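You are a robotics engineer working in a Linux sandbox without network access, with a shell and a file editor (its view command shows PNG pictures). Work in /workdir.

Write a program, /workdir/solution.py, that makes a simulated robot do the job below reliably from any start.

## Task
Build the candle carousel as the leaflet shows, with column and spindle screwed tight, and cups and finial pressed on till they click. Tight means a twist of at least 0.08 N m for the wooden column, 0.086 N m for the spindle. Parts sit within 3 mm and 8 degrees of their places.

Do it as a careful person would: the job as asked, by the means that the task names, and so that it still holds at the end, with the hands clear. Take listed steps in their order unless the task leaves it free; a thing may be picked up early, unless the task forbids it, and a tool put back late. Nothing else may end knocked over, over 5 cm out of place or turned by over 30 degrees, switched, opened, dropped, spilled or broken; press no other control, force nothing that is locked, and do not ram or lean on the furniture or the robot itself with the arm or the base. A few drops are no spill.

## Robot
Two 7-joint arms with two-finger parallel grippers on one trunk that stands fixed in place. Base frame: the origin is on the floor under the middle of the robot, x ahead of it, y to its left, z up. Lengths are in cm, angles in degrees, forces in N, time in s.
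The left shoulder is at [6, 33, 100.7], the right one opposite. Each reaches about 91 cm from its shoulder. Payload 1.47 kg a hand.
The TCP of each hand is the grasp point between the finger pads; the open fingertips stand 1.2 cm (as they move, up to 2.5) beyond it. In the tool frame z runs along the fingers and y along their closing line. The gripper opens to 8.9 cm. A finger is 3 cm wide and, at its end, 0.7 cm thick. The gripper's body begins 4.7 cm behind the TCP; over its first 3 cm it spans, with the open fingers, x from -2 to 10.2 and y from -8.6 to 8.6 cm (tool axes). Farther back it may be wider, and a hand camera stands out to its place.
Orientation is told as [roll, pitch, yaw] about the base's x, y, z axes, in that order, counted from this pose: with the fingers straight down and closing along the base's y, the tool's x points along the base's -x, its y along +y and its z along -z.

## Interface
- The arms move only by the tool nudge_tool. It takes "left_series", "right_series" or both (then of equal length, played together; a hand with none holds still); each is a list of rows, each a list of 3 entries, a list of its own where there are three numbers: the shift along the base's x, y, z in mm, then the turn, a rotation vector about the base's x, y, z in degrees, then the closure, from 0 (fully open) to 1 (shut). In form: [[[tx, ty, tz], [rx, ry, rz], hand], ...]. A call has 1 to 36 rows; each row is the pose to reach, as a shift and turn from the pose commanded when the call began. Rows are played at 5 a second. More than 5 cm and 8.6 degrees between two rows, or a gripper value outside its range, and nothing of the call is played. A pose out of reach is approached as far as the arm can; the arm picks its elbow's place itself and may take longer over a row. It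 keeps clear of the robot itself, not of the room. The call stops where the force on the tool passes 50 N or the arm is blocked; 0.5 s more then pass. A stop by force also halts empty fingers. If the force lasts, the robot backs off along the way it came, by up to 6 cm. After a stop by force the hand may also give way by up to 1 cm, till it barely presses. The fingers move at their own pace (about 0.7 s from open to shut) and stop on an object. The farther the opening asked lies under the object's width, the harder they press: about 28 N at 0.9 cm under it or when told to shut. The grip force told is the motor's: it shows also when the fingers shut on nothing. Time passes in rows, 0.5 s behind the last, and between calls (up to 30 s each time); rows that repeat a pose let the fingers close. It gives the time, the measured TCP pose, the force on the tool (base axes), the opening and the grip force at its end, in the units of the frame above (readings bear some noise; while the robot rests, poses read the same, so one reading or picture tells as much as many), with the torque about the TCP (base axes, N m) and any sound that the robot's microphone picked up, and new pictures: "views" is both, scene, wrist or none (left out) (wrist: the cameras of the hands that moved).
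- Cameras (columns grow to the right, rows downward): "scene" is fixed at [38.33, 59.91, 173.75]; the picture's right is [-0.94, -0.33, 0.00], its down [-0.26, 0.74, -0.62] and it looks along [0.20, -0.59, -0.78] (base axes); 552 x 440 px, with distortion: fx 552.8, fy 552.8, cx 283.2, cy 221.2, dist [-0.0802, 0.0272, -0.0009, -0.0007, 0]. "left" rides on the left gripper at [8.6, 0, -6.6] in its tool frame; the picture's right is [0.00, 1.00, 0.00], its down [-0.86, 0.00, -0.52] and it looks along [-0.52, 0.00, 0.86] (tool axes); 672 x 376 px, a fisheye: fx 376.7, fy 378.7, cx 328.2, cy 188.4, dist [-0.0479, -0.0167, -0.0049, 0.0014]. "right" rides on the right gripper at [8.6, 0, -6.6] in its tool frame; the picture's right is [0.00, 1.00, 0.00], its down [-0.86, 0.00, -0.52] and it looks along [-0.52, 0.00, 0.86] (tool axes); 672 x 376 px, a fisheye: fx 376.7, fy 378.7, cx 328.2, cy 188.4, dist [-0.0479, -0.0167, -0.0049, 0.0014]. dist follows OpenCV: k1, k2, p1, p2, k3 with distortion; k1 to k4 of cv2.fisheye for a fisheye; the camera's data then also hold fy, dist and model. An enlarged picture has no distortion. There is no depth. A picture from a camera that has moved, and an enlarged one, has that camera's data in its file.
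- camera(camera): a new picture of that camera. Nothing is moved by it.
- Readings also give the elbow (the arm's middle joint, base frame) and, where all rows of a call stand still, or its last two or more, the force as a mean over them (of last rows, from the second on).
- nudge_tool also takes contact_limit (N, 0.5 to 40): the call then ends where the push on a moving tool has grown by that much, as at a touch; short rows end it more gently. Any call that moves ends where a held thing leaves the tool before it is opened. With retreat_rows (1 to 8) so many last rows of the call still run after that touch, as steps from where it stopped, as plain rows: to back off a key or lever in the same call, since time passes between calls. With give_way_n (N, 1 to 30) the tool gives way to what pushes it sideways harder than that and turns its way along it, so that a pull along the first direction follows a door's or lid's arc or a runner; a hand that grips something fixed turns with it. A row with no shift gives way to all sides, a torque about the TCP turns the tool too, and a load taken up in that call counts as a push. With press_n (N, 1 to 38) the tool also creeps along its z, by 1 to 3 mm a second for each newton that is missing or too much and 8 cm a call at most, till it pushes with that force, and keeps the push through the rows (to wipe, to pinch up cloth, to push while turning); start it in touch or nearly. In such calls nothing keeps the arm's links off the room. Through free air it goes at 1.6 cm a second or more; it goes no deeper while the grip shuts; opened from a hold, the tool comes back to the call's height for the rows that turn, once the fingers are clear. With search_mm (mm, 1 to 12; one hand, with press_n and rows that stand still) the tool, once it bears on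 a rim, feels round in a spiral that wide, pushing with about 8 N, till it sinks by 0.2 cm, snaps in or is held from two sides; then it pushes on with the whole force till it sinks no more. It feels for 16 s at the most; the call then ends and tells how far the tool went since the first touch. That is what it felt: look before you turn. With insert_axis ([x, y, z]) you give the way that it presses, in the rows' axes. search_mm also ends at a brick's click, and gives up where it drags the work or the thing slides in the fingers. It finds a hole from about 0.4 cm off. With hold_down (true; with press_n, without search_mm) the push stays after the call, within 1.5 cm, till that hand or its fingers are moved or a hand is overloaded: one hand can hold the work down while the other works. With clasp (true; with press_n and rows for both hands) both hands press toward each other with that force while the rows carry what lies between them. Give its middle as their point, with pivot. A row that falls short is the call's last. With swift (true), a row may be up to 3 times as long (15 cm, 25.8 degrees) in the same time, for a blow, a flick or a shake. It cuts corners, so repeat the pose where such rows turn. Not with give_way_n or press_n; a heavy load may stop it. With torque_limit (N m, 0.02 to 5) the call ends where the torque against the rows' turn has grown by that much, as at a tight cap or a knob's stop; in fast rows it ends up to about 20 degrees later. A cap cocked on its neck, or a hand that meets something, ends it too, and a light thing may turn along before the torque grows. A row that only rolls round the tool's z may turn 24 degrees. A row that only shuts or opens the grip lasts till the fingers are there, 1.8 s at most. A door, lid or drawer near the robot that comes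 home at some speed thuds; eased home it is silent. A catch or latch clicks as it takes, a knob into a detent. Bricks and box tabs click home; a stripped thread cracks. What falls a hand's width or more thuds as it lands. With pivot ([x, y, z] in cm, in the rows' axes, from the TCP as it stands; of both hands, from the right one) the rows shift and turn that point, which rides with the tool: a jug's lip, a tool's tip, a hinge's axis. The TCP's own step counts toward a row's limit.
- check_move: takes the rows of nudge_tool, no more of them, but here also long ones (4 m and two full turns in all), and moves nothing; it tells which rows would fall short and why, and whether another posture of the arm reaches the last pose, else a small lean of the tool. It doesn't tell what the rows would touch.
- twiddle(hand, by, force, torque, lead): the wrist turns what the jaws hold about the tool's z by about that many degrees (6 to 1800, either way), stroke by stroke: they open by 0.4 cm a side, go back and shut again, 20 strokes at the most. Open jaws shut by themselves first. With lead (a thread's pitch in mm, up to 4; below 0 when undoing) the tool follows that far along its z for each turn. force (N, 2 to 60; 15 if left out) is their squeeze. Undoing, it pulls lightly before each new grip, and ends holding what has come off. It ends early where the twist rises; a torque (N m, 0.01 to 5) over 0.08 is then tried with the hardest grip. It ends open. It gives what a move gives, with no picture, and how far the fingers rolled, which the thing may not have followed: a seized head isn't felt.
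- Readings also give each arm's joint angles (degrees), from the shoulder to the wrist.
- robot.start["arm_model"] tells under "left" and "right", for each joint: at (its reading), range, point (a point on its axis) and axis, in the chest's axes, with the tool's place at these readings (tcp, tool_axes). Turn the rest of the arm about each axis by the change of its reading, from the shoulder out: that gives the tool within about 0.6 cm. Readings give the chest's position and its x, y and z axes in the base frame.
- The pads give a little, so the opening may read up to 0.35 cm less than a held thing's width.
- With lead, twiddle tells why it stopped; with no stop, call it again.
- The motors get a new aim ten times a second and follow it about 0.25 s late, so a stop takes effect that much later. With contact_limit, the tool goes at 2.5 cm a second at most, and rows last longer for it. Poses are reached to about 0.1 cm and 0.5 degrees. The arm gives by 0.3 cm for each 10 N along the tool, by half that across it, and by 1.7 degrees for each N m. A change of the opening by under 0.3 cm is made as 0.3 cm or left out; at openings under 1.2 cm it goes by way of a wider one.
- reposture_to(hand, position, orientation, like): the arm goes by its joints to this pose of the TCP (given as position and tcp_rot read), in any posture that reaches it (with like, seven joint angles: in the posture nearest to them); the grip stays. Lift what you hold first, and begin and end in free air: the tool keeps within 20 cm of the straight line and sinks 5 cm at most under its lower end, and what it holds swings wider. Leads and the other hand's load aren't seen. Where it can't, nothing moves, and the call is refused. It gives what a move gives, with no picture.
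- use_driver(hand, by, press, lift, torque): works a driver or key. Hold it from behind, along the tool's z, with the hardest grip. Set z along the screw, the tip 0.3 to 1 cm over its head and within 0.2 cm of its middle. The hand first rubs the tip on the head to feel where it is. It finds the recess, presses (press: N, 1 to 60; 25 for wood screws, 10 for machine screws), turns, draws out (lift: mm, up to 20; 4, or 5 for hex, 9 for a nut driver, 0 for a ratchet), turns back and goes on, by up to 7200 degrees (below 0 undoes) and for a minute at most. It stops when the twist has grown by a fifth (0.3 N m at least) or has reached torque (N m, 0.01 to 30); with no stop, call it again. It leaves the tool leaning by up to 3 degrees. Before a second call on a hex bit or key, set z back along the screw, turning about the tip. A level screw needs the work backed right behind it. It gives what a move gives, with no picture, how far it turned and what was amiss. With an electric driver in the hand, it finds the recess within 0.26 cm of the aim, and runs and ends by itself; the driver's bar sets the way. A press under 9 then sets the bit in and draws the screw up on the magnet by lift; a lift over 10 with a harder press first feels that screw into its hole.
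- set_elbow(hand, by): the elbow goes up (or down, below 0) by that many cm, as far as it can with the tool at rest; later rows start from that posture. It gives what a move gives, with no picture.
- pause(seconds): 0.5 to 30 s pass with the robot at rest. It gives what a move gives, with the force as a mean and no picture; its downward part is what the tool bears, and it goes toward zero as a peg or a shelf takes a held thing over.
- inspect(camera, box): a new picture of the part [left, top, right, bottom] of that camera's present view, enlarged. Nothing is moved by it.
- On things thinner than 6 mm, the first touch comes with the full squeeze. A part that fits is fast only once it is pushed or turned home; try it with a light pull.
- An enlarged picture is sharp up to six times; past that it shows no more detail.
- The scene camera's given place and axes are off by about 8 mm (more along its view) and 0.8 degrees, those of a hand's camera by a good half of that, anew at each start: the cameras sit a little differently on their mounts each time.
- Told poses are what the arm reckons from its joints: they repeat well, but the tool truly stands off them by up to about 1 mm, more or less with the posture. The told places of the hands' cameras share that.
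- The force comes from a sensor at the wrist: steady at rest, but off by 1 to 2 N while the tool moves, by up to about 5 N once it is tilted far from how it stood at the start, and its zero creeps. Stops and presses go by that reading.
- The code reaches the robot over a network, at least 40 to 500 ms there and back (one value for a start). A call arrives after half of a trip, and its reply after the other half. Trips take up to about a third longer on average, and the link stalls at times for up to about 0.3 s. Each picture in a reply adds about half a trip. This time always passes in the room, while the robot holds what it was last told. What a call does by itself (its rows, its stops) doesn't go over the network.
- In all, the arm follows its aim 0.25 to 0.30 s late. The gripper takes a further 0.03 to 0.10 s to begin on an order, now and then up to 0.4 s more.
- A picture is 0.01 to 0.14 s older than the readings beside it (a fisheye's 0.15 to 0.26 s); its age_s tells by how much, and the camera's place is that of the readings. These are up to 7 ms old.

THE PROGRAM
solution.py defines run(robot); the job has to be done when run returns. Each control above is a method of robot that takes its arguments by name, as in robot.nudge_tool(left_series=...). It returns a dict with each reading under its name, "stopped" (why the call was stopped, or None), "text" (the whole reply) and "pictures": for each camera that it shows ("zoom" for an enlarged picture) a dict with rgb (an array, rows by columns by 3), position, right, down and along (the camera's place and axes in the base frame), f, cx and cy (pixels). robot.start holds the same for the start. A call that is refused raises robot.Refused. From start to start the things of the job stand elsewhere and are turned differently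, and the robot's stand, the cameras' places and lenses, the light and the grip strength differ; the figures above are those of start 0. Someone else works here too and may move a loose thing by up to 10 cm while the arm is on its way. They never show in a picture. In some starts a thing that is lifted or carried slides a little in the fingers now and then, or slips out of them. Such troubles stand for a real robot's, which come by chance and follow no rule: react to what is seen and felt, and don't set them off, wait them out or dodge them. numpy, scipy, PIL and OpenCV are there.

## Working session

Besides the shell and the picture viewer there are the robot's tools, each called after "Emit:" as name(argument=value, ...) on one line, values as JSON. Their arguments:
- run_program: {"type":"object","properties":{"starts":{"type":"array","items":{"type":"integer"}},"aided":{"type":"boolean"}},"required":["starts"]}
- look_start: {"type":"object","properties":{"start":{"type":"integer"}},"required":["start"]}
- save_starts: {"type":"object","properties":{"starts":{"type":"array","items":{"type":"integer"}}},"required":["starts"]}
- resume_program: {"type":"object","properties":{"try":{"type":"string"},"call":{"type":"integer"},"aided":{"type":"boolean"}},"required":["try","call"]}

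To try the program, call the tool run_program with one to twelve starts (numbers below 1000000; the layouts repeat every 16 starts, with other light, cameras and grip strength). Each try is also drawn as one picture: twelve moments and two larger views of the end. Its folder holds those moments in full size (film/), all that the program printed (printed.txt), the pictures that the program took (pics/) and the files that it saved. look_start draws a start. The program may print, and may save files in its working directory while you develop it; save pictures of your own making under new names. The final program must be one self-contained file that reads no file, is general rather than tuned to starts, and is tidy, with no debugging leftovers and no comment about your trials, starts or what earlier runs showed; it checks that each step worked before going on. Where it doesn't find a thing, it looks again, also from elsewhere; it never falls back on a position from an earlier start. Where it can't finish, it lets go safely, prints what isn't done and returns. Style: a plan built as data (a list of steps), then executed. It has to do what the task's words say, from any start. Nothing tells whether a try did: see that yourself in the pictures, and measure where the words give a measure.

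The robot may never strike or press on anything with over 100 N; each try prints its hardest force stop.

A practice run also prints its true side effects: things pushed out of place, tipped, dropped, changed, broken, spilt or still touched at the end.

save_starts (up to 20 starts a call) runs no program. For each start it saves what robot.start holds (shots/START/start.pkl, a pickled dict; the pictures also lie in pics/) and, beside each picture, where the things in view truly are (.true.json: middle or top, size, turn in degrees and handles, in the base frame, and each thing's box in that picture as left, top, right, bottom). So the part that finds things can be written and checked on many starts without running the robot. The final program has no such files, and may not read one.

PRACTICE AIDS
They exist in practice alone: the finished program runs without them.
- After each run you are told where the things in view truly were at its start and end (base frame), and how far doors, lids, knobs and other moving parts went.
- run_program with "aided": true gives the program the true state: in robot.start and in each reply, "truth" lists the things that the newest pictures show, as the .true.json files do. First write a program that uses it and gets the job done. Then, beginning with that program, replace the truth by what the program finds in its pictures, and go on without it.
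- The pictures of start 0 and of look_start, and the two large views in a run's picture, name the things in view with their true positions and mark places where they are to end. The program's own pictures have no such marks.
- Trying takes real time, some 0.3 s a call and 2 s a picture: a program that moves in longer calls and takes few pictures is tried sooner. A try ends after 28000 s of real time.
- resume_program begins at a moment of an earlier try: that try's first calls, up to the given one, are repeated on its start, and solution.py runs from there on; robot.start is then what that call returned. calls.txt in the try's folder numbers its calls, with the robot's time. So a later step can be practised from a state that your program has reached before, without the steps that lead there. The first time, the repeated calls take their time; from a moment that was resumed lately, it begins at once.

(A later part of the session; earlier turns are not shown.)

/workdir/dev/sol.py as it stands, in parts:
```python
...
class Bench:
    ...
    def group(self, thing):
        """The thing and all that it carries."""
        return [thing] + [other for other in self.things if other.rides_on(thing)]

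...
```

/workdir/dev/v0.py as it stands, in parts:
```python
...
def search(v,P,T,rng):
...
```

Emit:
run_program(starts=[0,9,13,2], aided=true)

```text
start 0: the program ran to its end; ended at 1146 s after 377 calls; force stops 0; side effects: none; picture: runs/013_start0/film.png
truly, at the start (base frame, cm): carousel base middle [70.4, -8.4, 75.6], turned -88.0 degrees; slim candle middle [74.9, 12.8, 78.4], turned -93.0 degrees; wooden tree middle [60.4, 8.6, 77.2], turned -83.0 degrees; slim candle middle [75.1, 17.7, 78.4], turned -93.0 degrees; wooden tree middle [54.3, 17.0, 77.2], turned -115.0 degrees; slim candle middle [75.4, 22.7, 78.4], turned -93.0 degrees; wooden tree middle [61.5, 18.3, 77.2], turned -76.0 degrees; scalloped disc middle [82.1, -35.3, 74.4], turned -90.0 degrees; vane hub middle [74.1, -25.7, 75.7], turned -88.0 degrees; vane middle [56.6, -44.4, 76.6], turned -81.0 degrees; vane middle [62.1, -43.5, 76.6], turned -81.0 degrees; vane middle [67.5, -42.7, 76.6], turned -81.0 degrees; vane middle [54.8, -32.9, 76.6], turned 99.0 degrees; vane middle [60.3, -32.1, 76.6], turned 99.0 degrees; vane middle [65.7, -31.2, 76.6], turned 99.0 degrees; candle cup middle [69.5, 13.0, 76.6], turned -93.0 degrees
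truly, at the end (base frame, cm): carousel base middle [59.6, -3.4, 75.6], turned -89.0 degrees; slim candle middle [66.7, -3.3, 80.1], turned 179.0 degrees; wooden tree middle [54.1, -3.5, 78.4], turned -51.0 degrees; slim candle middle [56.0, 2.6, 80.1], turned -107.0 degrees; wooden tree middle [62.3, 1.5, 78.4], turned -129.0 degrees; slim candle middle [56.2, -9.6, 80.6], turned -61.0 degrees; wooden tree middle [62.6, -8.2, 78.4], turned -89.0 degrees; scalloped disc middle [59.7, -3.3, 84.5], turned -50.0 degrees; vane hub middle [59.6, -3.4, 97.6], turned -55.0 degrees; vane middle [52.3, -4.0, 97.5], turned -175.0 degrees; vane middle [56.5, -10.0, 97.5], turned -115.0 degrees; vane middle [63.8, -9.4, 97.5], turned -55.0 degrees; vane middle [55.5, 2.6, 97.5], turned 125.0 degrees; vane middle [62.8, 3.2, 97.5], turned 65.0 degrees; vane middle [67.0, -2.8, 97.5], turned 5.0 degrees; candle cup middle [66.6, -3.2, 76.4], turned -178.0 degrees

start 9: the program ran to its end; ended at 53 s after 22 calls; force stops 0; side effects: none; picture: runs/013_start9/film.png
truly, at the start (base frame, cm): carousel base middle [72.6, -9.2, 75.6], turned -95.0 degrees; slim candle middle [80.0, 10.8, 78.4], turned -75.0 degrees; wooden tree middle [53.5, -1.6, 77.2], turned -104.0 degrees; slim candle middle [78.6, 15.6, 78.4], turned -75.0 degrees; wooden tree middle [62.6, 5.3, 77.2], turned -66.0 degrees; slim candle middle [77.3, 20.5, 78.4], turned -75.0 degrees; wooden tree middle [60.5, 14.9, 77.2], turned -105.0 degrees; scalloped disc middle [76.5, -38.2, 74.4], turned -100.0 degrees; vane hub middle [77.1, -25.8, 75.7], turned -83.0 degrees; vane middle [54.2, -41.0, 76.6], turned -93.0 degrees; vane middle [59.7, -41.3, 76.6], turned -93.0 degrees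; vane middle [65.2, -41.6, 76.6], turned -93.0 degrees; vane middle [54.9, -29.4, 76.6], turned 87.0 degrees; vane middle [60.4, -29.7, 76.6], turned 87.0 degrees; vane middle [65.9, -30.0, 76.6], turned 87.0 degrees; candle cup middle [74.8, 9.4, 76.6], turned -75.0 degrees
truly, at the end (base frame, cm): carousel base middle [72.6, -9.2, 75.6], turned -95.0 degrees; slim candle middle [80.0, 10.8, 78.4], turned -75.0 degrees; wooden tree middle [53.5, -1.6, 77.2], turned -104.0 degrees; slim candle middle [78.6, 15.6, 78.4], turned -75.0 degrees; wooden tree middle [62.6, 5.3, 77.2], turned -66.0 degrees; slim candle middle [77.3, 20.5, 78.4], turned -75.0 degrees; wooden tree middle [60.5, 14.9, 77.2], turned -105.0 degrees; scalloped disc middle [76.5, -38.2, 74.4], turned -100.0 degrees; vane hub middle [77.1, -25.8, 75.7], turned -83.0 degrees; vane middle [54.2, -41.0, 76.6], turned -93.0 degrees; vane middle [59.7, -41.3, 76.6], turned -93.0 degrees; vane middle [65.2, -41.6, 76.6], turned -93.0 degrees; vane middle [54.9, -29.4, 76.6], turned 87.0 degrees; vane middle [60.4, -29.7, 76.6], turned 87.0 degrees; vane middle [65.9, -30.0, 76.6], turned 87.0 degrees; candle cup middle [74.8, 9.4, 76.6], turned -75.0 degrees

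start 13: the program ran to its end; ended at 1219 s after 373 calls; force stops 0; side effects: none; picture: runs/013_start13/film.png
truly, at the start (base frame, cm): carousel base middle [71.0, -9.5, 75.6], turned -90.0 degrees; slim candle middle [72.1, 9.3, 78.4], turned -92.0 degrees; wooden tree middle [54.7, -4.6, 77.2], turned -70.0 degrees; slim candle middle [72.4, 14.3, 78.4], turned -92.0 degrees; wooden tree middle [58.7, 7.4, 77.2], turned -93.0 degrees; slim candle middle [72.6, 19.3, 78.4], turned -92.0 degrees; wooden tree middle [60.9, 13.7, 77.2], turned -98.0 degrees; scalloped disc middle [78.7, -36.7, 74.4], turned -93.0 degrees; vane hub middle [78.0, -26.4, 75.7], turned -85.0 degrees; vane middle [55.2, -42.1, 76.6], turned -90.0 degrees; vane middle [60.7, -42.1, 76.6], turned -90.0 degrees; vane middle [66.2, -42.0, 76.6], turned -90.0 degrees; vane middle [55.2, -30.5, 76.6], turned 90.0 degrees; vane middle [60.7, -30.5, 76.6], turned 90.0 degrees; vane middle [66.2, -30.4, 76.6], turned 90.0 degrees; candle cup middle [66.8, 9.5, 76.6], turned -92.0 degrees
truly, at the end (base frame, cm): carousel base middle [59.9, -3.8, 75.6], turned -94.0 degrees; slim candle middle [66.9, -4.3, 80.1], turned 177.0 degrees; wooden tree middle [63.1, 0.8, 78.4], turned -104.0 degrees; slim candle middle [56.9, 2.5, 80.1], turned -168.0 degrees; wooden tree middle [54.4, -3.3, 78.4], turned -96.0 degrees; slim candle middle [56.0, -9.5, 80.1], turned -48.0 degrees; wooden tree middle [62.4, -8.8, 78.4], turned -118.0 degrees; scalloped disc middle [59.9, -3.7, 84.5], turned -15.0 degrees; vane hub middle [59.9, -3.7, 97.6], turned -71.0 degrees; vane middle [52.7, -2.4, 97.5], turned 169.0 degrees; vane middle [55.1, -9.3, 97.5], turned -131.0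 degrees; vane middle [62.3, -10.7, 97.5], turned -71.0 degrees; vane middle [57.5, 3.2, 97.5], turned 109.0 degrees; vane middle [64.7, 1.8, 97.5], turned 49.0 degrees; vane middle [67.1, -5.1, 97.5], turned -11.0 degrees; candle cup middle [66.9, -4.3, 76.4], turned 176.0 degrees

start 2: the program ran to its end; ended at 1298 s after 392 calls; force stops 0; side effects: none; picture: runs/013_start2/film.png
truly, at the start (base frame, cm): carousel base middle [68.6, -8.0, 75.6], turned -112.0 degrees; slim candle middle [73.3, 10.1, 78.4], turned -109.0 degrees; wooden tree middle [57.2, 8.2, 77.2], turned -66.0 degrees; slim candle middle [74.9, 14.9, 78.4], turned -109.0 degrees; wooden tree middle [57.8, 14.8, 77.2], turned -79.0 degrees; slim candle middle [76.5, 19.6, 78.4], turned -109.0 degrees; wooden tree middle [56.2, 21.0, 77.2], turned -61.0 degrees; scalloped disc middle [74.5, -40.2, 74.4], turned -77.0 degrees; vane hub middle [78.2, -26.4, 75.7], turned -99.0 degrees; vane middle [54.6, -40.1, 76.6], turned -96.0 degrees; vane middle [60.0, -40.7, 76.6], turned -96.0 degrees; vane middle [65.5, -41.3, 76.6], turned -96.0 degrees; vane middle [55.8, -28.5, 76.6], turned 84.0 degrees; vane middle [61.3, -29.1, 76.6], turned 84.0 degrees; vane middle [66.8, -29.8, 76.6], turned 84.0 degrees; candle cup middle [68.2, 11.9, 76.6], turned -109.0 degrees
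truly, at the end (base frame, cm): carousel base middle [59.3, -2.4, 75.6], turned -114.0 degrees; slim candle middle [65.7, -5.2, 80.1], turned 157.0 degrees; wooden tree middle [54.1, -0.1, 78.4], turned -30.0 degrees; slim candle middle [58.5, 4.6, 80.1], turned -129.0 degrees; wooden tree middle [59.9, -7.9, 78.4], turned -102.0 degrees; slim candle middle [53.7, -6.4, 80.1], turned -20.0 degrees; wooden tree middle [63.8, 0.9, 78.4], turned -84.0 degrees; scalloped disc middle [59.3, -2.3, 84.5], turned -18.0 degrees; vane hub middle [59.2, -2.4, 97.6], turned -60.0 degrees; vane middle [55.6, -8.8, 97.5], turned -120.0 degrees; vane middle [62.9, -8.7, 97.5], turned -60.0 degrees; vane middle [66.6, -2.4, 97.5], turned 0.0 degrees; vane middle [51.9, -2.4, 97.5], turned -180.0 degrees; vane middle [55.5, 4.0, 97.5], turned 120.0 degrees; vane middle [62.9, 4.0, 97.5], turned 60.0 degrees; candle cup middle [65.7, -5.2, 76.4], turned -173.0 degrees
```

```bash
cd /workdir; cat > sm <<'EOF'
#!/usr/bin/env python3
# one line per step
import sys,glob,re
for a in sys.argv[1:]:
  for d in sorted(glob.glob('/workdir/runs/'+a)):
    print('#####',d.split('/')[-1],end='')
    for l in open(d+'/printed.txt'):
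        l=re.sub(r' +',' ',l.strip()).replace('[ ','[').replace(' ]',']').replace(', ',',')
        if l.startswith('== step'): print('\n'+re.sub(r' real.*','',l[8:]).replace('call ','#'),end=':')
        elif l.startswith('== end'): print('\n'+l)
        elif l.startswith('plan'): print(' '+' '.join(l.split()[2:]),end='')
        elif l.startswith('#'):
            m=re.search(r'heard: \w+',l)
            if m: print(' <'+m.group(0)[7:]+'>',end='')
            m=re.search(r'rolled: (\d+)',l)
            if m: print(' tw'+m.group(1),end='')
            if 'out of reach' in l: print(' OOR',end='')
            if 'held thing' in l: print(' LEFT',end='')
        elif l and not l.startswith(('fit','detect','look','mount')): print(' '+l[:150],end='')
EOF
chmod +x sm; ./sm 013_start0 013_start2 013_start9; ./lg 013_start9 | grep detect | tail -8
```

```text
##### 013_start0
0 arms to their places #0:
1 find the base #2:
2 right camera #6:
3 find the right side's parts #14:
4 left camera #20:
5 find the left side's parts #30:
6 base within reach #34: 4.79 (30,0)
7 tree 1 #43: 4.8 (345,0) lowered [0.05 -0.02 0.64] felt [-0.06 0.08 -0.04] check tree [-0.01 0.01 -0.12] 0.2 0.96
8 tree 2 #60: 4.69 (285,0) lowered [0.03 -0.02 0.68] felt [0.35 0.4 0.09] check tree [0.07 0.02 0.13] 0.6 0.89
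9 tree 3 #76: 4.6 (345,5) lowered [0.03 0.01 0.57] felt [-0.06 0.02 -0.06] check tree [-0.1 0.04 -0.19] 0.3 0.88
10 base to the work site #92:
11 cup 1 #92: 4.15 (150,10) lowered [0.1 0.05 0.85] <snap> pressed True [0.09 0. -0.2] check cup [-0.06 0.03 0.08] 0.6 0.93
12 cup 2 #108: 3.8 (75,0) lowered [0.03 0.03 0.9] <snap> pressed True [0.07 0.04 -0.22] check cup [0.03 0.04 0.04] 0.9 0.92
13 cup 3 #124: 3.62 (150,0) lowered [0.06 -0.02 0.87] pressed False [0.12 -0.06 0.23] check cup [-0.04 0.05 0.45] 3.8 0.94
14 column #140: 4.79 (75,0) lowered [-0.01 0.11 0.32] felt [-0.42 0.26 0.28] tw1029 check column [0.02 -0.02 0.08] 0.5 0.9
15 disc #158: 4.17 (345,15) lowered [0. 0.04 -0.08] check disc [-0.05 -0.03 -0.01] 0.6 0.89
16 spindle #174: 4.6 (90,5) lowered [0.03 -0.06 0.85] felt [0.02 -0.07 0.81] tw1070 tw1080 tw10 check spindle [0. 0.04 0.1] 0.6 0.96
17 candle 1 #199: 3.3 (75,30) lowered [-0.02 -0.01 1.18] felt [-0.21 0.09 -0.13] check candle [-0.01 0.05 -0.12] 0.3 0.95
18 candle 2 #215: 4.6 (75,5) lowered [-0.06 0.06 1.03] felt [0.04 -0.07 -0.29] check candle [-0.01 0.02 -0.29] 0.5 0.92
19 candle 3 #231: 4.39 (90,5) lowered [0.01 0. 1.8] felt [0.05 0.06 0.26] check candle [-0.03 -0.04 0.05] 1.1 0.95
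20 hub #248: 4.8 (30,0) lowered [0.05 0.03 -0.16] check hub [0.06 0. -0.03] 0.2 0.92
21 vane 1 #265: 4.14 (0,5) lowered [-0.01 -0.03 -0.07] check vane [-0.05 0.02 0.01] 3.4 0.94
22 vane 2 #280: 2.35 (0,0) lowered [0.03 0.01 0.02] check vane [0.04 -0.06 0.01] 1.8 0.93
23 vane 3 #295: 2.42 (180,0) lowered [0.05 -0.03 0.11] check vane [0.08 -0.08 0.16] 2.8 0.82
24 vane 4 #311: 2.49 (180,0) lowered [0.07 0.07 0.95] felt [0.04 -0.15 0.08] check vane [0.15 0.01 0.22] 1.0 0.93
25 vane 5 #328: 2.48 (180,0) lowered [0.07 0.02 0.12] check vane [0.06 0.1 0.15] 2.7 0.84
26 vane 6 #343: 2.49 (0,0) lowered [0.02 0.05 0.98] felt [0. -0.07 0.03] check vane [0.04 0.04 0.11] 1.2 0.91
27 finial #359: 2.4 (0,35) lowered [0.03 -0.09 0.52] pressed False [0.03 -0.03 0.06] check finial [-0.39 0.19 0.27] 3.5 0.67
== end real 1339 cpu 31 pics 96
##### 013_start2
0 arms to their places #0:
1 find the base #2:
2 right camera #6:
3 find the right side's parts #14:
4 left camera #18:
5 find the left side's parts #28:
6 base within reach #32: 4.8 (45,0)
7 tree 1 #41: 4.8 (345,0) lowered [0.03 0. 0.63] felt [-0.05 0.04 -0.02] check tree [-0.04 0.08 -0.11] 0.4 0.89
8 tree 2 #58: 4.7 (285,0) lowered [-0.01 0.02 0.01] check tree [0.03 -0.02 -0.01] 0.3 0.89
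9 tree 3 #73: 4.8 (345,0) lowered [-0.01 0.01 0.55] felt [-0.11 0.07 -0.03] check tree [-0.1 0.02 -0.17] 0.4 0.93
10 base to the work site #89: 4.8 (45,0)
11 cup 1 #100: 4.23 (150,10) lowered [0.02 -0.1 0.94] <snap> pressed True [0.02 -0.06 -0.11] check cup [-0.05 -0.06 0.14] 0.6 0.95
12 cup 2 #117: 3.8 (90,0) lowered [0.01 0.01 0.85] <snap> pressed True [0.08 -0.01 -0.23] check cup [0.06 0.05 0.05] 0.8 0.93
13 cup 3 #133: 3.69 (150,0) lowered [0.04 -0.04 0.9] <snap> pressed True [0.16 -0.14 -0.48] check cup [-0.03 -0.01 -0.01] 0.8 0.92
14 column #149: 4.8 (105,0) lowered [0.05 0.01 0.28] felt [-0.42 0.54 0.25] tw1028 check column [0.01 -0.02 0.09] 0.6 0.89
15 disc #171: 4.77 (315,0) lowered [0.03 0.04 1.8] felt [-0.1 0.03 -0.11] check disc [0.03 -0.01 -0.09] 0.5 0.91
16 spindle #188: 4.4 (105,10) lowered [0.02 -0.11 0.85] felt [-0.07 -0.14 0.87] tw1080 tw1080 tw1 check spindle [-0.03 0.01 0.14] 0.3 0.95
17 candle 1 #213: 2.66 (90,40) lowered [0.11 -0.12 1.24] felt [0.05 -0.08 -0.09] check candle [-0.01 0.05 -0.07] 0.2 0.98
18 candle 2 #229: 4.6 (90,5) lowered [-0.03 -0.01 1.08] felt [-0.1 0.02 -0.23] check candle [0. -0.06 -0.25] 0.2 0.94
19 candle 3 #245: 3.73 (105,10) lowered [0.01 -0.03 1.08] felt [-0.27 0.21 -0.24] check candle [-0.01 -0.01 -0.26] 1.4 0.92
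20 hub #262: 4.42 (345,5) lowered [0.04 0.05 -0.01] check hub [-0.04 -0.02 0.] 0.4 0.94
21 vane 1 #279: 4.28 (0,5) lowered [-0.02 0.05 0.] check vane [-0.03 0.06 0.05] 2.8 0.97
22 vane 2 #294: 2.47 (0,0) lowered [0.03 -0.02 0.01] check vane [0.02 -0.07 0.05] 2.6 0.95
23 vane 3 #310: 2.54 (180,0) lowered [0.12 -0.01 0.23] felt [0.06 -0.19 0.18] check vane [0.1 -0.17 0.28] 0.8 0.94
24 vane 4 #326: 2.65 (180,0) lowered [0.07 0. 0.98] felt [0.23 0.06 0.08] check vane [0.18 0.04 0.2] 2.4 0.94
25 vane 5 #342: 2.33 (180,0) lowered [0.01 0.1 1.02] felt [0.13 0.21 0.13] check vane [0.07 0.17 0.24] 1.0 0.97
26 vane 6 #358: 2.29 (0,0) lowered [0.06 0.02 0.02] check vane [0.05 0.04 0.17] 1.5 0.93
27 finial #374: 4.8 (345,0) lowered [0.02 -0. 0.77] <snap> pressed True [-0.08 -0.14 -0.3] Stopped: the spindle can't be made out. Not done: finial
== end real 1517 cpu 32 pics 96
##### 013_start9
0 arms to their places #0:
1 find the base #2:
2 right camera #6:
3 find the right side's parts #14: Stopped: not found: finial. Not done: find the right side's parts,left camera,find the left side's parts,base within reach,tree 1,tree 2,tree 3,base t
== end real 51 cpu 4 pics 10
 detect base [72.37 -9.54 75.07] [-0.09 0.08 0.] 0.75 1.0 0.77 1.0
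 detect vane holder [59.87 -35.56 73.86] [-0.07 -0.07 0.01] 0.82 0.93 0.83 0.8
 detect hub [76.89 -26.01 73.7] [0.08 0.11 -0.01] 0.77 1.0 0.73 1.0
 detect disc [76.37 -38.33 73.93] [-0.09 -0.01 -0.] 0.84 1.0 0.78 1.0
```

View /workdir/runs/013_start0/film.png

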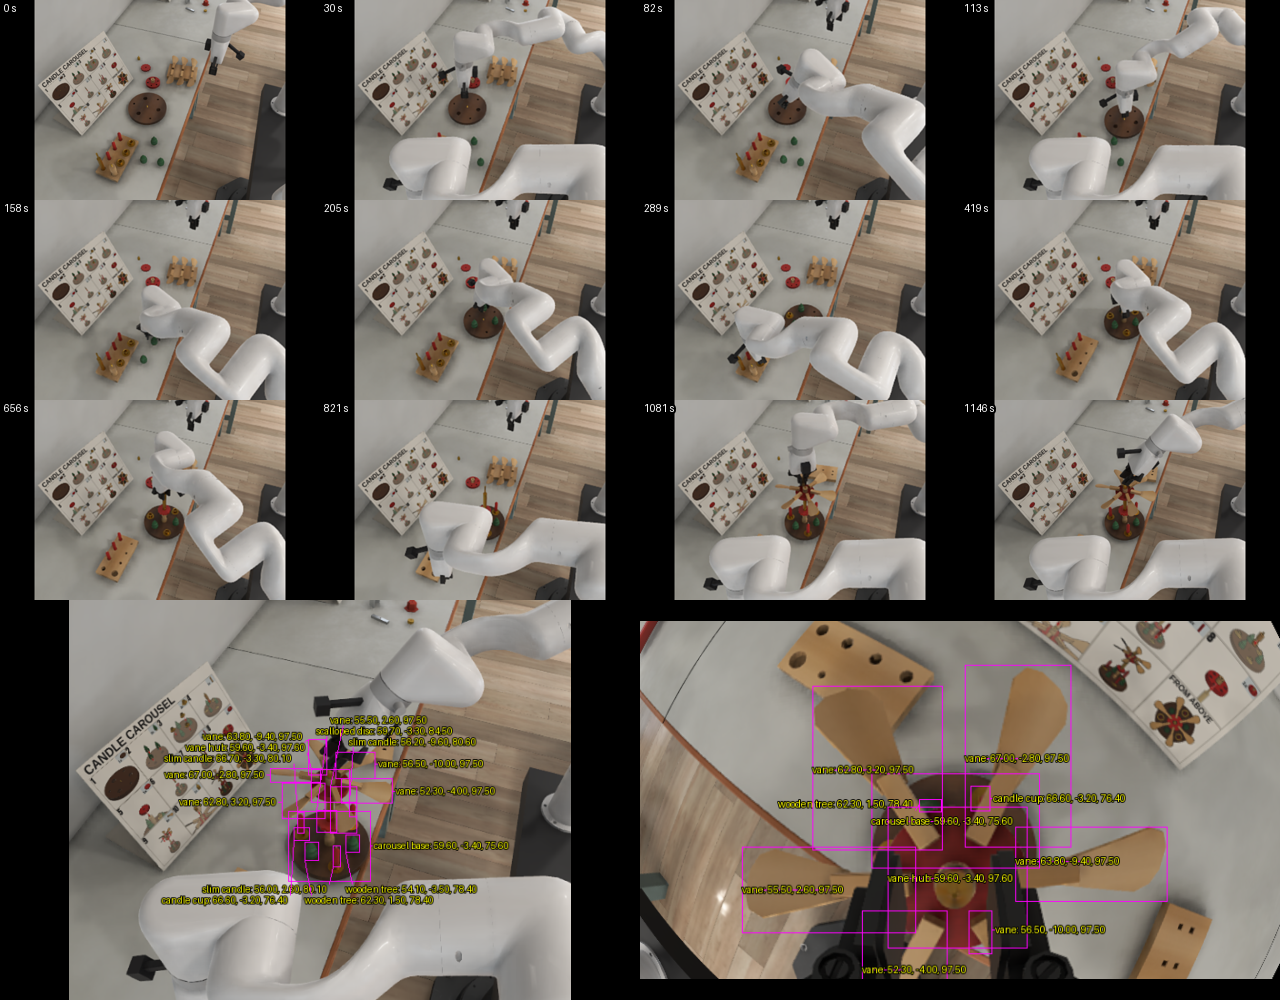

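```bash
cd /workdir && wc -l dev/src/*.py dev/*.py && cat dev/src/10_geometry.py dev/src/20_parts.py
```

```text
   212 dev/src/10_geometry.py
   177 dev/src/20_parts.py
   205 dev/src/30_vision.py
    82 dev/src/35_spot.py
   149 dev/src/40_arm.py
    68 dev/src/50_room.py
    95 dev/src/60_bench.py
   284 dev/src/70_build.py
    19 dev/_extra.py
    38 dev/cal0.py
    33 dev/cal1.py
    41 dev/dbg.py
     9 dev/ed.py
    16 dev/edge.py
    44 dev/geo1.py
    48 dev/geo2.py
    13 dev/rs.py
     7 dev/sf.py
    85 dev/shim.py
  1198 dev/sol.py
    63 dev/v0.py
    55 dev/x0.py
    18 dev/x1.py
    17 dev/x2.py
  2976 total
"""Builds the candle carousel with two arms.

Every part is found by fitting its outline to the hand cameras' pictures: on the
table, again in the fingers over its seat, and once more after it is let go.
PLAN, at the end of the file, lists the steps. Units are cm, degrees and N.
"""
from dataclasses import dataclass
from functools import lru_cache
from itertools import product

import cv2
import numpy as np
from numpy.linalg import inv, norm
from scipy.optimize import least_squares
from scipy.spatial import ConvexHull
from scipy.spatial.transform import Rotation


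class Trouble(Exception):
    """A step did not go as it should."""


class Slipped(Trouble):
    """The held part has left the fingers."""


# ---------------------------------------------------------------- geometry

UP = np.array([0.0, 0.0, 1.0])


def frame(at=(0, 0, 0), turn=(0, 0, 0)):
    """A 4 x 4 pose from a place and a rotation vector or matrix."""
    pose = np.eye(4)
    turn = np.asarray(turn, float)
    pose[:3, :3] = turn if turn.ndim == 2 else cv2.Rodrigues(np.radians(turn))[0]
    pose[:3, 3] = at
    return pose


def upright(at, yaw=0.0):
    return frame(at, (0, 0, yaw))


def shifted(pose, by):
    return frame(by) @ pose


def apply(pose, points):
    return np.asarray(points, float) @ pose[:3, :3].T + pose[:3, 3]


def wrap(angle, period=360.0):
    return (angle + period / 2) % period - period / 2


def bearing(vector):
    return np.degrees(np.arctan2(vector[1], vector[0]))


def polar(radius, angle, z=0.0):
    return np.array([radius * np.cos(np.radians(angle)), radius * np.sin(np.radians(angle)), z])


def angle_between(a, b):
    return np.degrees(np.arctan2(norm(np.cross(a, b)), np.dot(a, b)))


def turn_between(a, b):
    """The rotation vector, in base axes, that turns pose a as pose b is."""
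    return Rotation.from_matrix(b[:3, :3] @ a[:3, :3].T).as_rotvec(degrees=True)


def swing(a, b):
    """The shortest rotation vector that takes direction a to direction b."""
    axis = np.cross(a, b)
    return axis / norm(axis) * angle_between(a, b) if norm(axis) > 1e-9 else np.zeros(3)


def about(point, turn):
    """The motion that turns about a point."""
    return frame(point, turn) @ frame(-np.asarray(point))


class Solid:
    """A convex body, given by its corners."""

    def __init__(self, corners):
        self.corners = np.asarray(corners, float)
        faces = np.unique(ConvexHull(self.corners).equations.round(5), axis=0)
        self.normals, self.offsets = faces[:, :3], -faces[:, 3]
        self.middle = self.corners.mean(0)
        self.radius = norm(self.corners - self.middle, axis=1).max()


def box(xs, ys, zs):
    return Solid(list(product(xs, ys, zs)))


def pierce(points, ways, solids, pose, grow):
    """How far each ray runs until it has left the solids, widened by grow, behind; else 0."""
    points = apply(inv(pose), points)
    ways = np.broadcast_to(ways, points.shape) @ pose[:3, :3]
    depth = np.zeros(len(points))
    for solid in solids:
        toward = solid.middle - points
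        along = np.maximum(np.einsum("ij,ij->i", toward, ways), 0)
        aside = np.einsum("ij,ij->i", toward, toward) - along ** 2
        near = np.flatnonzero(aside < (solid.radius + 2 * max(grow, 0)) ** 2)
        if not len(near):
            continue
        rate = ways[near] @ solid.normals.T
        rate[np.abs(rate) < 1e-9] = 1e-9
        wider = grow * np.sqrt(np.abs(1 - rate ** 2)) if grow > 0 else grow
        cross = (solid.offsets + wider - points[near] @ solid.normals.T) / rate
        enter = np.where(rate < 0, cross, 0).max(1)
        leave = np.where(rate > 0, cross, np.inf).min(1)
        depth[near] = np.maximum(depth[near], np.where(leave > enter, leave, 0))
    return depth


def ring(radius, z, count, at=(0, 0)):
    angle = np.arange(count) * 2 * np.pi / count
    return np.c_[at[0] + radius * np.cos(angle), at[1] + radius * np.sin(angle), np.full(count, z)]


class Shape:
    """A rigid thing: convex solids, and the edges by which a camera knows it."""

    def __init__(self, pitch=0.2):
        self.pitch = pitch
        self.solids = []
        self.cones = []
        self.edges = np.zeros((0, 7))    # point, tangent, how deep it may lie in the solids
        self.cloud = np.zeros((0, 3))    # points on the surface, for keeping clear of it

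    def add_edges(self, points, tangents, sunk):
        tangents = np.broadcast_to(tangents, points.shape)
        tangents = tangents / norm(tangents, axis=1, keepdims=True)
        self.edges = np.vstack([self.edges, np.c_[points, tangents, np.full(len(points), sunk)]])
        return self

    def add_solid(self, lower, upper):
        self.solids.append(Solid(np.vstack([lower, upper])))
        mesh = np.concatenate([np.linspace(lower, upper, 2 + int(norm(upper[0] - lower[0]))),
                               np.linspace(upper, np.tile(upper.mean(0), (len(upper), 1)), 12)])
        side = norm(upper - np.roll(upper, 1, 0), axis=1).max()
        mesh = np.linspace(mesh, np.roll(mesh, 1, 1), 1 + int(side), endpoint=False).reshape(-1, 3)
        cloud = np.vstack([upper, self.cloud, mesh])
        self.cloud = cloud[np.unique((cloud / (3 * self.pitch)).round(), axis=0, return_index=True)[1]]

    def along(self, a, b):
        count = max(1, round(norm(b - a) / self.pitch))
        return a + np.outer((np.arange(count) + 0.5) / count, b - a)

    def loop(self, corners, sunk=0.0):
        corners = np.asarray(corners, float)
        for a, b in zip(corners, np.roll(corners, -1, 0)):
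            self.add_edges(self.along(a, b), b - a, sunk)
        return self

    def circle(self, radius, z, at=(0, 0), sunk=0.0):
        points = ring(radius, z, max(16 if sunk else 8, round(2 * np.pi * radius / self.pitch)), at)
        return self.add_edges(points, np.cross(UP, points - [at[0], at[1], z]), sunk)

    def hole(self, radius, z, lead_in, at=(0, 0)):
        return self.circle(radius + 0.11, z, at, 0.3).circle(radius, z - lead_in, at, 0.3 + lead_in)

    def lathe(self, *profile):
        """Adds a turned body about z; the profile is (radius, z) from the foot up."""
        for radius, z in profile:
            self.circle(radius, z)
        for (r0, z0), (r1, z1) in zip(profile, profile[1:]):
            if z1 > z0:
                count = 20 if r0 < 2 else 64
                self.cones.append((r0, z0, r1, z1))
                self.add_solid(ring(r0, z0, count), ring(r1, z1, count))
        return self

    def prism(self, outline, z0, z1, pose=np.eye(4), corners=True):
        lower, upper = (apply(pose, np.c_[outline, np.full(len(outline), z)]) for z in (z0, z1))
        self.add_solid(lower, upper)
        for a, b in zip(lower, upper) if corners else ():
            self.add_edges(self.along(a, b), b - a, 0.0)
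        return self.loop(lower).loop(upper)

    def outline(self, eye):
        """Points, tangents and weights of the edges seen from eye, all in the shape's frame."""
        rows = [self.edges]
        for r0, z0, r1, z1 in self.cones:
            cosine = (r0 + (r1 - r0) * (eye[2] - z0) / (z1 - z0)) / max(norm(eye[:2]), 1e-6)
            for side in (-1, 1) if abs(cosine) < 1 else ():
                angle = bearing(eye) + side * np.degrees(np.arccos(cosine))
                a, b = polar(r0, angle, z0), polar(r1, angle, z1)
                rows += [np.r_[point, (b - a) / norm(b - a), 0.0] for point in self.along(a, b)]
        rows = np.vstack(rows)
        ways = eye - rows[:, :3]
        ways /= norm(ways, axis=1, keepdims=True)
        seen = pierce(rows[:, :3], ways, self.solids, np.eye(4), -0.01) <= rows[:, 6]
        points, tangents, sunk, ways = rows[seen, :3], rows[seen, 3:6], rows[seen, 6], ways[seen]
        aside = np.cross(ways, tangents)
        aside *= 0.05 / np.maximum(norm(aside, axis=1, keepdims=True), 1e-6)
        backed = [pierce(points + side * aside + 30 * ways, -ways, self.solids, np.eye(4), 0) > 0
                  for side in (-1, 1)]
        crease = backed[0] & backed[1]
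        return points, tangents, np.where(sunk > 0, 0.6, np.where(crease, 0.25, 1.0))


def rectangle(x0, x1, y0, y1):
    return [(x0, y0), (x1, y0), (x1, y1), (x0, y1)]


# ---------------------------------------------------------------- the kit and the robot

TABLE = 74.0
TABLE_AREA = ((51.0, 98.0), (-64.0, 48.0))
WORK_SITE = np.array([60.2, -3.0])      # where both hands reach the base from straight above
SHOULDERS = {"left": np.array([6, 33, 100.7]), "right": np.array([6, -33, 100.7])}
MIDDLE = [(69, -16), (69, -6), (66, 6), (76, -10)]
LEFT_SIDE = [(64, 3), (66, 18), (76, 12), (66, 32), (58, -6)]
RIGHT_SIDE = [(72, -24), (72, -40), (80, -32), (68, -50)]


@dataclass(eq=False)
class Kind:
    name: str
    shape: Shape
    colour: str
    hand: str
    repeat: float = 0.0         # it looks the same after this turn; 0 if it is round
    width: float = 0.0          # between the pads
    grip: tuple = (0.0, 0.0)    # x and lowest z of the fingertips
    spins: tuple = ()           # the ways that the hand may face it; any if there is none
    entry: float = 0.0          # how far it goes into or over its seat

    @property
    def height(self):
        return self.shape.cloud[:, 2].max()


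def base_shape():
    shape = Shape(0.3).circle(9.44, 1.97, sunk=0.1).lathe((0.3, 2.0), (0.3, 3.05), (0.2, 3.2))
    shape.add_solid(ring(9.44, 0, 64), ring(9.44, 1.97, 64))
    for k in range(3):
        shape.hole(0.38, 2.0, 0.3, polar(7.0, 120 * k)).hole(0.93, 2.0, 0.3, polar(5.6, 120 * k + 60))
    return shape


def disc_shape():
    shape = Shape()
    shape.add_solid(ring(2.75, 0, 24), ring(2.75, 0.9, 24))
    rim = [polar(2.76 + 0.145 * np.cos(np.radians(12 * a)), a) for a in np.arange(0, 360, 5.0)]
    return shape.loop(rim, 0.5).loop(rim + 0.9 * UP, 0.3).circle(0.34, 0.9, sunk=0.3)


def hub_shape():
    shape = Shape().lathe((3.9, 0.04), (3.9, 1.4)).lathe((1.0, 1.4), (1.0, 3.4)).circle(0.32, 3.4, sunk=0.3)
    for angle, (half, z) in product(range(0, 360, 60), ((0.49, 1.4), (0.37, 1.28))):
        corners = np.c_[rectangle(2.8 - half, 2.8 + half, -half, half), np.full(4, z)]
        shape.loop(apply(upright((0, 0, 0), angle), corners), 0.3)
    return shape


def vane_shape():
    side = [(2.84, 0.79), (8.03, 2.2), (9.17, 1.82), (9.68, 0.85)]
    blade = [(x, -y) for x, y in side] + side[::-1]
    return (Shape().prism(rectangle(-0.35, 0.35, -0.35, 0.35), 0, 1.1)
            .prism(rectangle(-0.54, 3.63, -0.58, 0.58), 1.12, 2.38)
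            .prism(blade, -0.09, 0.09, frame((0, 0, 1.75), (30, 0, 0))))


BASE = Kind("base", base_shape(), "wood", "right", 120, 0.56, (0, 2.15))
TREE = Kind("tree", Shape().lathe((0.9, 0.05), (0.9, 1.4), (1.5, 1.4), (1.5, 2.4), (0.9, 3.1), (1.2, 3.1),
                                  (1.2, 3.9), (0.6, 4.6), (0.85, 4.6), (0.1, 6.4)),
            "green", "left", 0, 3.0, (0, 1.25), entry=0.8)
CUP = Kind("cup", Shape().lathe((0.39, 0.05), (0.39, 1.0), (1.5, 1.0), (1.8, 1.28)).lathe((1.0, 1.28), (1.0, 2.8))
           .hole(0.725, 2.8, 0.12), "brass", "left", 0, 2.0, (0, 1.45), entry=1.0)
COLUMN = Kind("column", Shape().lathe((1.2, 0), (1.2, 2.0), (0.9, 2.7), (0.9, 4.0), (1.2, 4.6), (1.2, 8.0),
                                      (0.3, 8.0), (0.3, 9.85), (0.2, 10.0)),
              "wood", "left", 0, 2.4, (0, 5.2), entry=1.2)
DISC = Kind("disc", disc_shape(), "red", "right", 30, 5.7, (0, 0.12), tuple(range(15, 360, 30)), 2.0)
SPINDLE = Kind("spindle", Shape().lathe((0.8, 0), (0.8, 10.8), (0.3, 10.8), (0.3, 15.15), (0.2, 15.3)),
               "brass", "left", 0, 1.6, (0, 8.8), entry=1.1)
CANDLE = Kind("candle", Shape().lathe((0.7, 0.04), (0.7, 6.6), (0.2, 7.6), (0.12, 7.6), (0.12, 8.3)),
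              "red", "left", 0, 1.4, (0, 4.6), entry=1.4)
HUB = Kind("hub", hub_shape(), "red", "right", 60, 2.0, (0, 1.7), entry=4.5)
VANE = Kind("vane", vane_shape(), "wood", "right", 360, 1.2, (1.0, 1.25), (0, 180), 1.1)
FINIAL = Kind("finial", Shape(0.1).lathe((0.8, 0), (0.8, 1.6), (0.4, 2.1), (0.1, 2.9)),
              "brass", "right", 0, 1.6, (0, 0.2), entry=1.0)
RACK = Kind("rack", Shape(0.4).prism(rectangle(-9.9, 9.9, -4.9, 4.9), 0, 2.2), "wood", "left", 360)
HOLDER = Kind("vane holder", Shape(0.4).prism(rectangle(-5.05, 5.05, -7.93, 7.93), 0, 2.2), "wood", "right", 180)

# Where the parts wait in the rack and the holder.
SLOTS = {
    RACK: [(CUP, frame((x, -2.7, 1.2))) for x in (7.5, 2.5, -2.5)]
    + [(CANDLE, frame((x, 2.7, 0.6))) for x in (7.5, 2.5, -2.5)]
    + [(COLUMN, frame((-7.5, -2.7, 1.0))), (SPINDLE, frame((-7.5, 2.7, 0.6)))],
    HOLDER: [(VANE, upright((0, 0, 0), yaw) @ frame((1.25, y, 1.1))) for yaw in (0, 180) for y in (-5.5, 0, 5.5)],
}

# What each kind of part sits on in the carousel, and where.
SEATS = {
    TREE: (BASE, [frame(polar(5.6, 120 * k + 60, 1.2)) for k in range(3)]),
    CUP: (BASE, [frame(polar(7.0, 120 * k, 1.0)) for k in range(3)]),
    COLUMN: (BASE, [frame((0, 0, 2.0))]),
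    DISC: (COLUMN, [frame((0, 0, 8.0))]),
    SPINDLE: (COLUMN, [frame((0, 0, 8.9))]),
    CANDLE: (CUP, [frame((0, 0, 1.4))]),
    HUB: (SPINDLE, [frame((0, 0, 10.8))]),
    VANE: (HUB, [upright(polar(2.8, 60 * k, 0.3), 60 * k) for k in range(6)]),
    FINIAL: (SPINDLE, [frame((0, 0, 14.3))]),
}

FULL_GAP = 8.9
CAMERA = frame((8.635, 0, -6.62), [[0, -0.855804, -0.5173], [1, 0, 0], [0, -0.5173, 0.855804]])
TOOL_DOWN = np.diag([-1.0, 1.0, -1.0])


def finger_length(gap):
    """How far the fingertips stand beyond the TCP; they swing on links."""
    return np.sqrt(5.5 ** 2 - (gap / 2 - 0.9) ** 2) - 2.95


@lru_cache(maxsize=None)
def hand_solids(gap):
    """Fingers, links, body and camera of a hand, in its tool frame."""
    half, tip = gap / 2, finger_length(gap)
    solids = []
    for side in (-1, 1):
        link = [(half + 0.1, tip - 4.2), (half + 1.5, tip - 4.2), (5.2 + 0.9 * half, tip - 6.7), (1.5, -7.0)]
        solids += [box((-1.6, 1.6), (side * half, side * (half + 0.72)), (tip - 4.3, tip - 0.4)),
                   Solid([(x * wide, side * y, z) for x in (-1, 1) for y in (half, half + 0.72)
                          for wide, z in ((1.6, tip - 0.45), (1.47, tip - 0.13), (1.15, tip))]),
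                   box((-0.85, 0.85), (side * (half + 0.6), side * (half + 1.35)), (tip - 4.3, tip - 1.0)),
                   Solid([(x, side * y, z) for x in (-1.4, 1.4) for y, z in link])]
    body = [*product((-2.5, 2.5), (-5.3, 5.3), [-4.6]), *product((-3.75, 3.75), (-4.8, 4.8), [-15])]
    stick = [(x, y, z) for y in (-0.6, 0.6) for x, z in ((3, -12), (3, -13.5), (9, -8), (9, -9.8))]
    return solids + [Solid(body), Solid(stick), box((-3.8, 5.3), (-3.8, 3.8), (-28, -15)),
                     box((-5.4, -3), (-2.6, 2.6), (-12, -8.1)), box((7.3, 11), (-1.5, 1.5), (-9.8, -6.5))]


def attitude(heading, tilt):
    """Tool axes with the camera toward heading and the fingers leaning that way by tilt."""
    return Rotation.from_euler("yz", [-tilt, heading], degrees=True).as_matrix() @ np.diag([1.0, -1, -1])


def grip_pose(kind, spin, tilt):
    """The tool's pose, in the part's frame, when it holds the part."""
    lean = np.radians(abs(tilt))
    tip = polar(0.8 * np.clip(tilt / 20, -1, 1), spin, 1.15 * np.sin(lean) + 0.45 * (1 - np.cos(lean)))
    tip += [kind.grip[0], 0, kind.grip[1]]
    return frame(tip, attitude(spin, tilt)) @ frame((0, 0, -finger_length(kind.width)))


class Thing:
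    """A part, the rack or the holder. Its pose is kept relative to what carries it, if anything does."""

    def __init__(self, kind, pose, carrier=None):
        self.kind, self.carrier, self.offset = kind, carrier, pose

    @property
    def pose(self):
        return self.offset if self.carrier is None else self.carrier.pose @ self.offset

    @pose.setter
    def pose(self, pose):
        self.offset = pose if self.carrier is None else inv(self.carrier.pose) @ pose

    def rest_on(self, carrier, pose=None):
        pose = self.pose if pose is None else pose
        self.carrier = carrier
        self.pose = pose

    def rides_on(self, other):
        return self.carrier is other or isinstance(self.carrier, Thing) and self.carrier.rides_on(other)

    @property
    def at(self):
        return self.pose[:3, 3]

    @property
    def body(self):
        return self.kind.shape, self.pose

    @property
    def cloud(self):
        return apply(self.pose, self.kind.shape.cloud)
```

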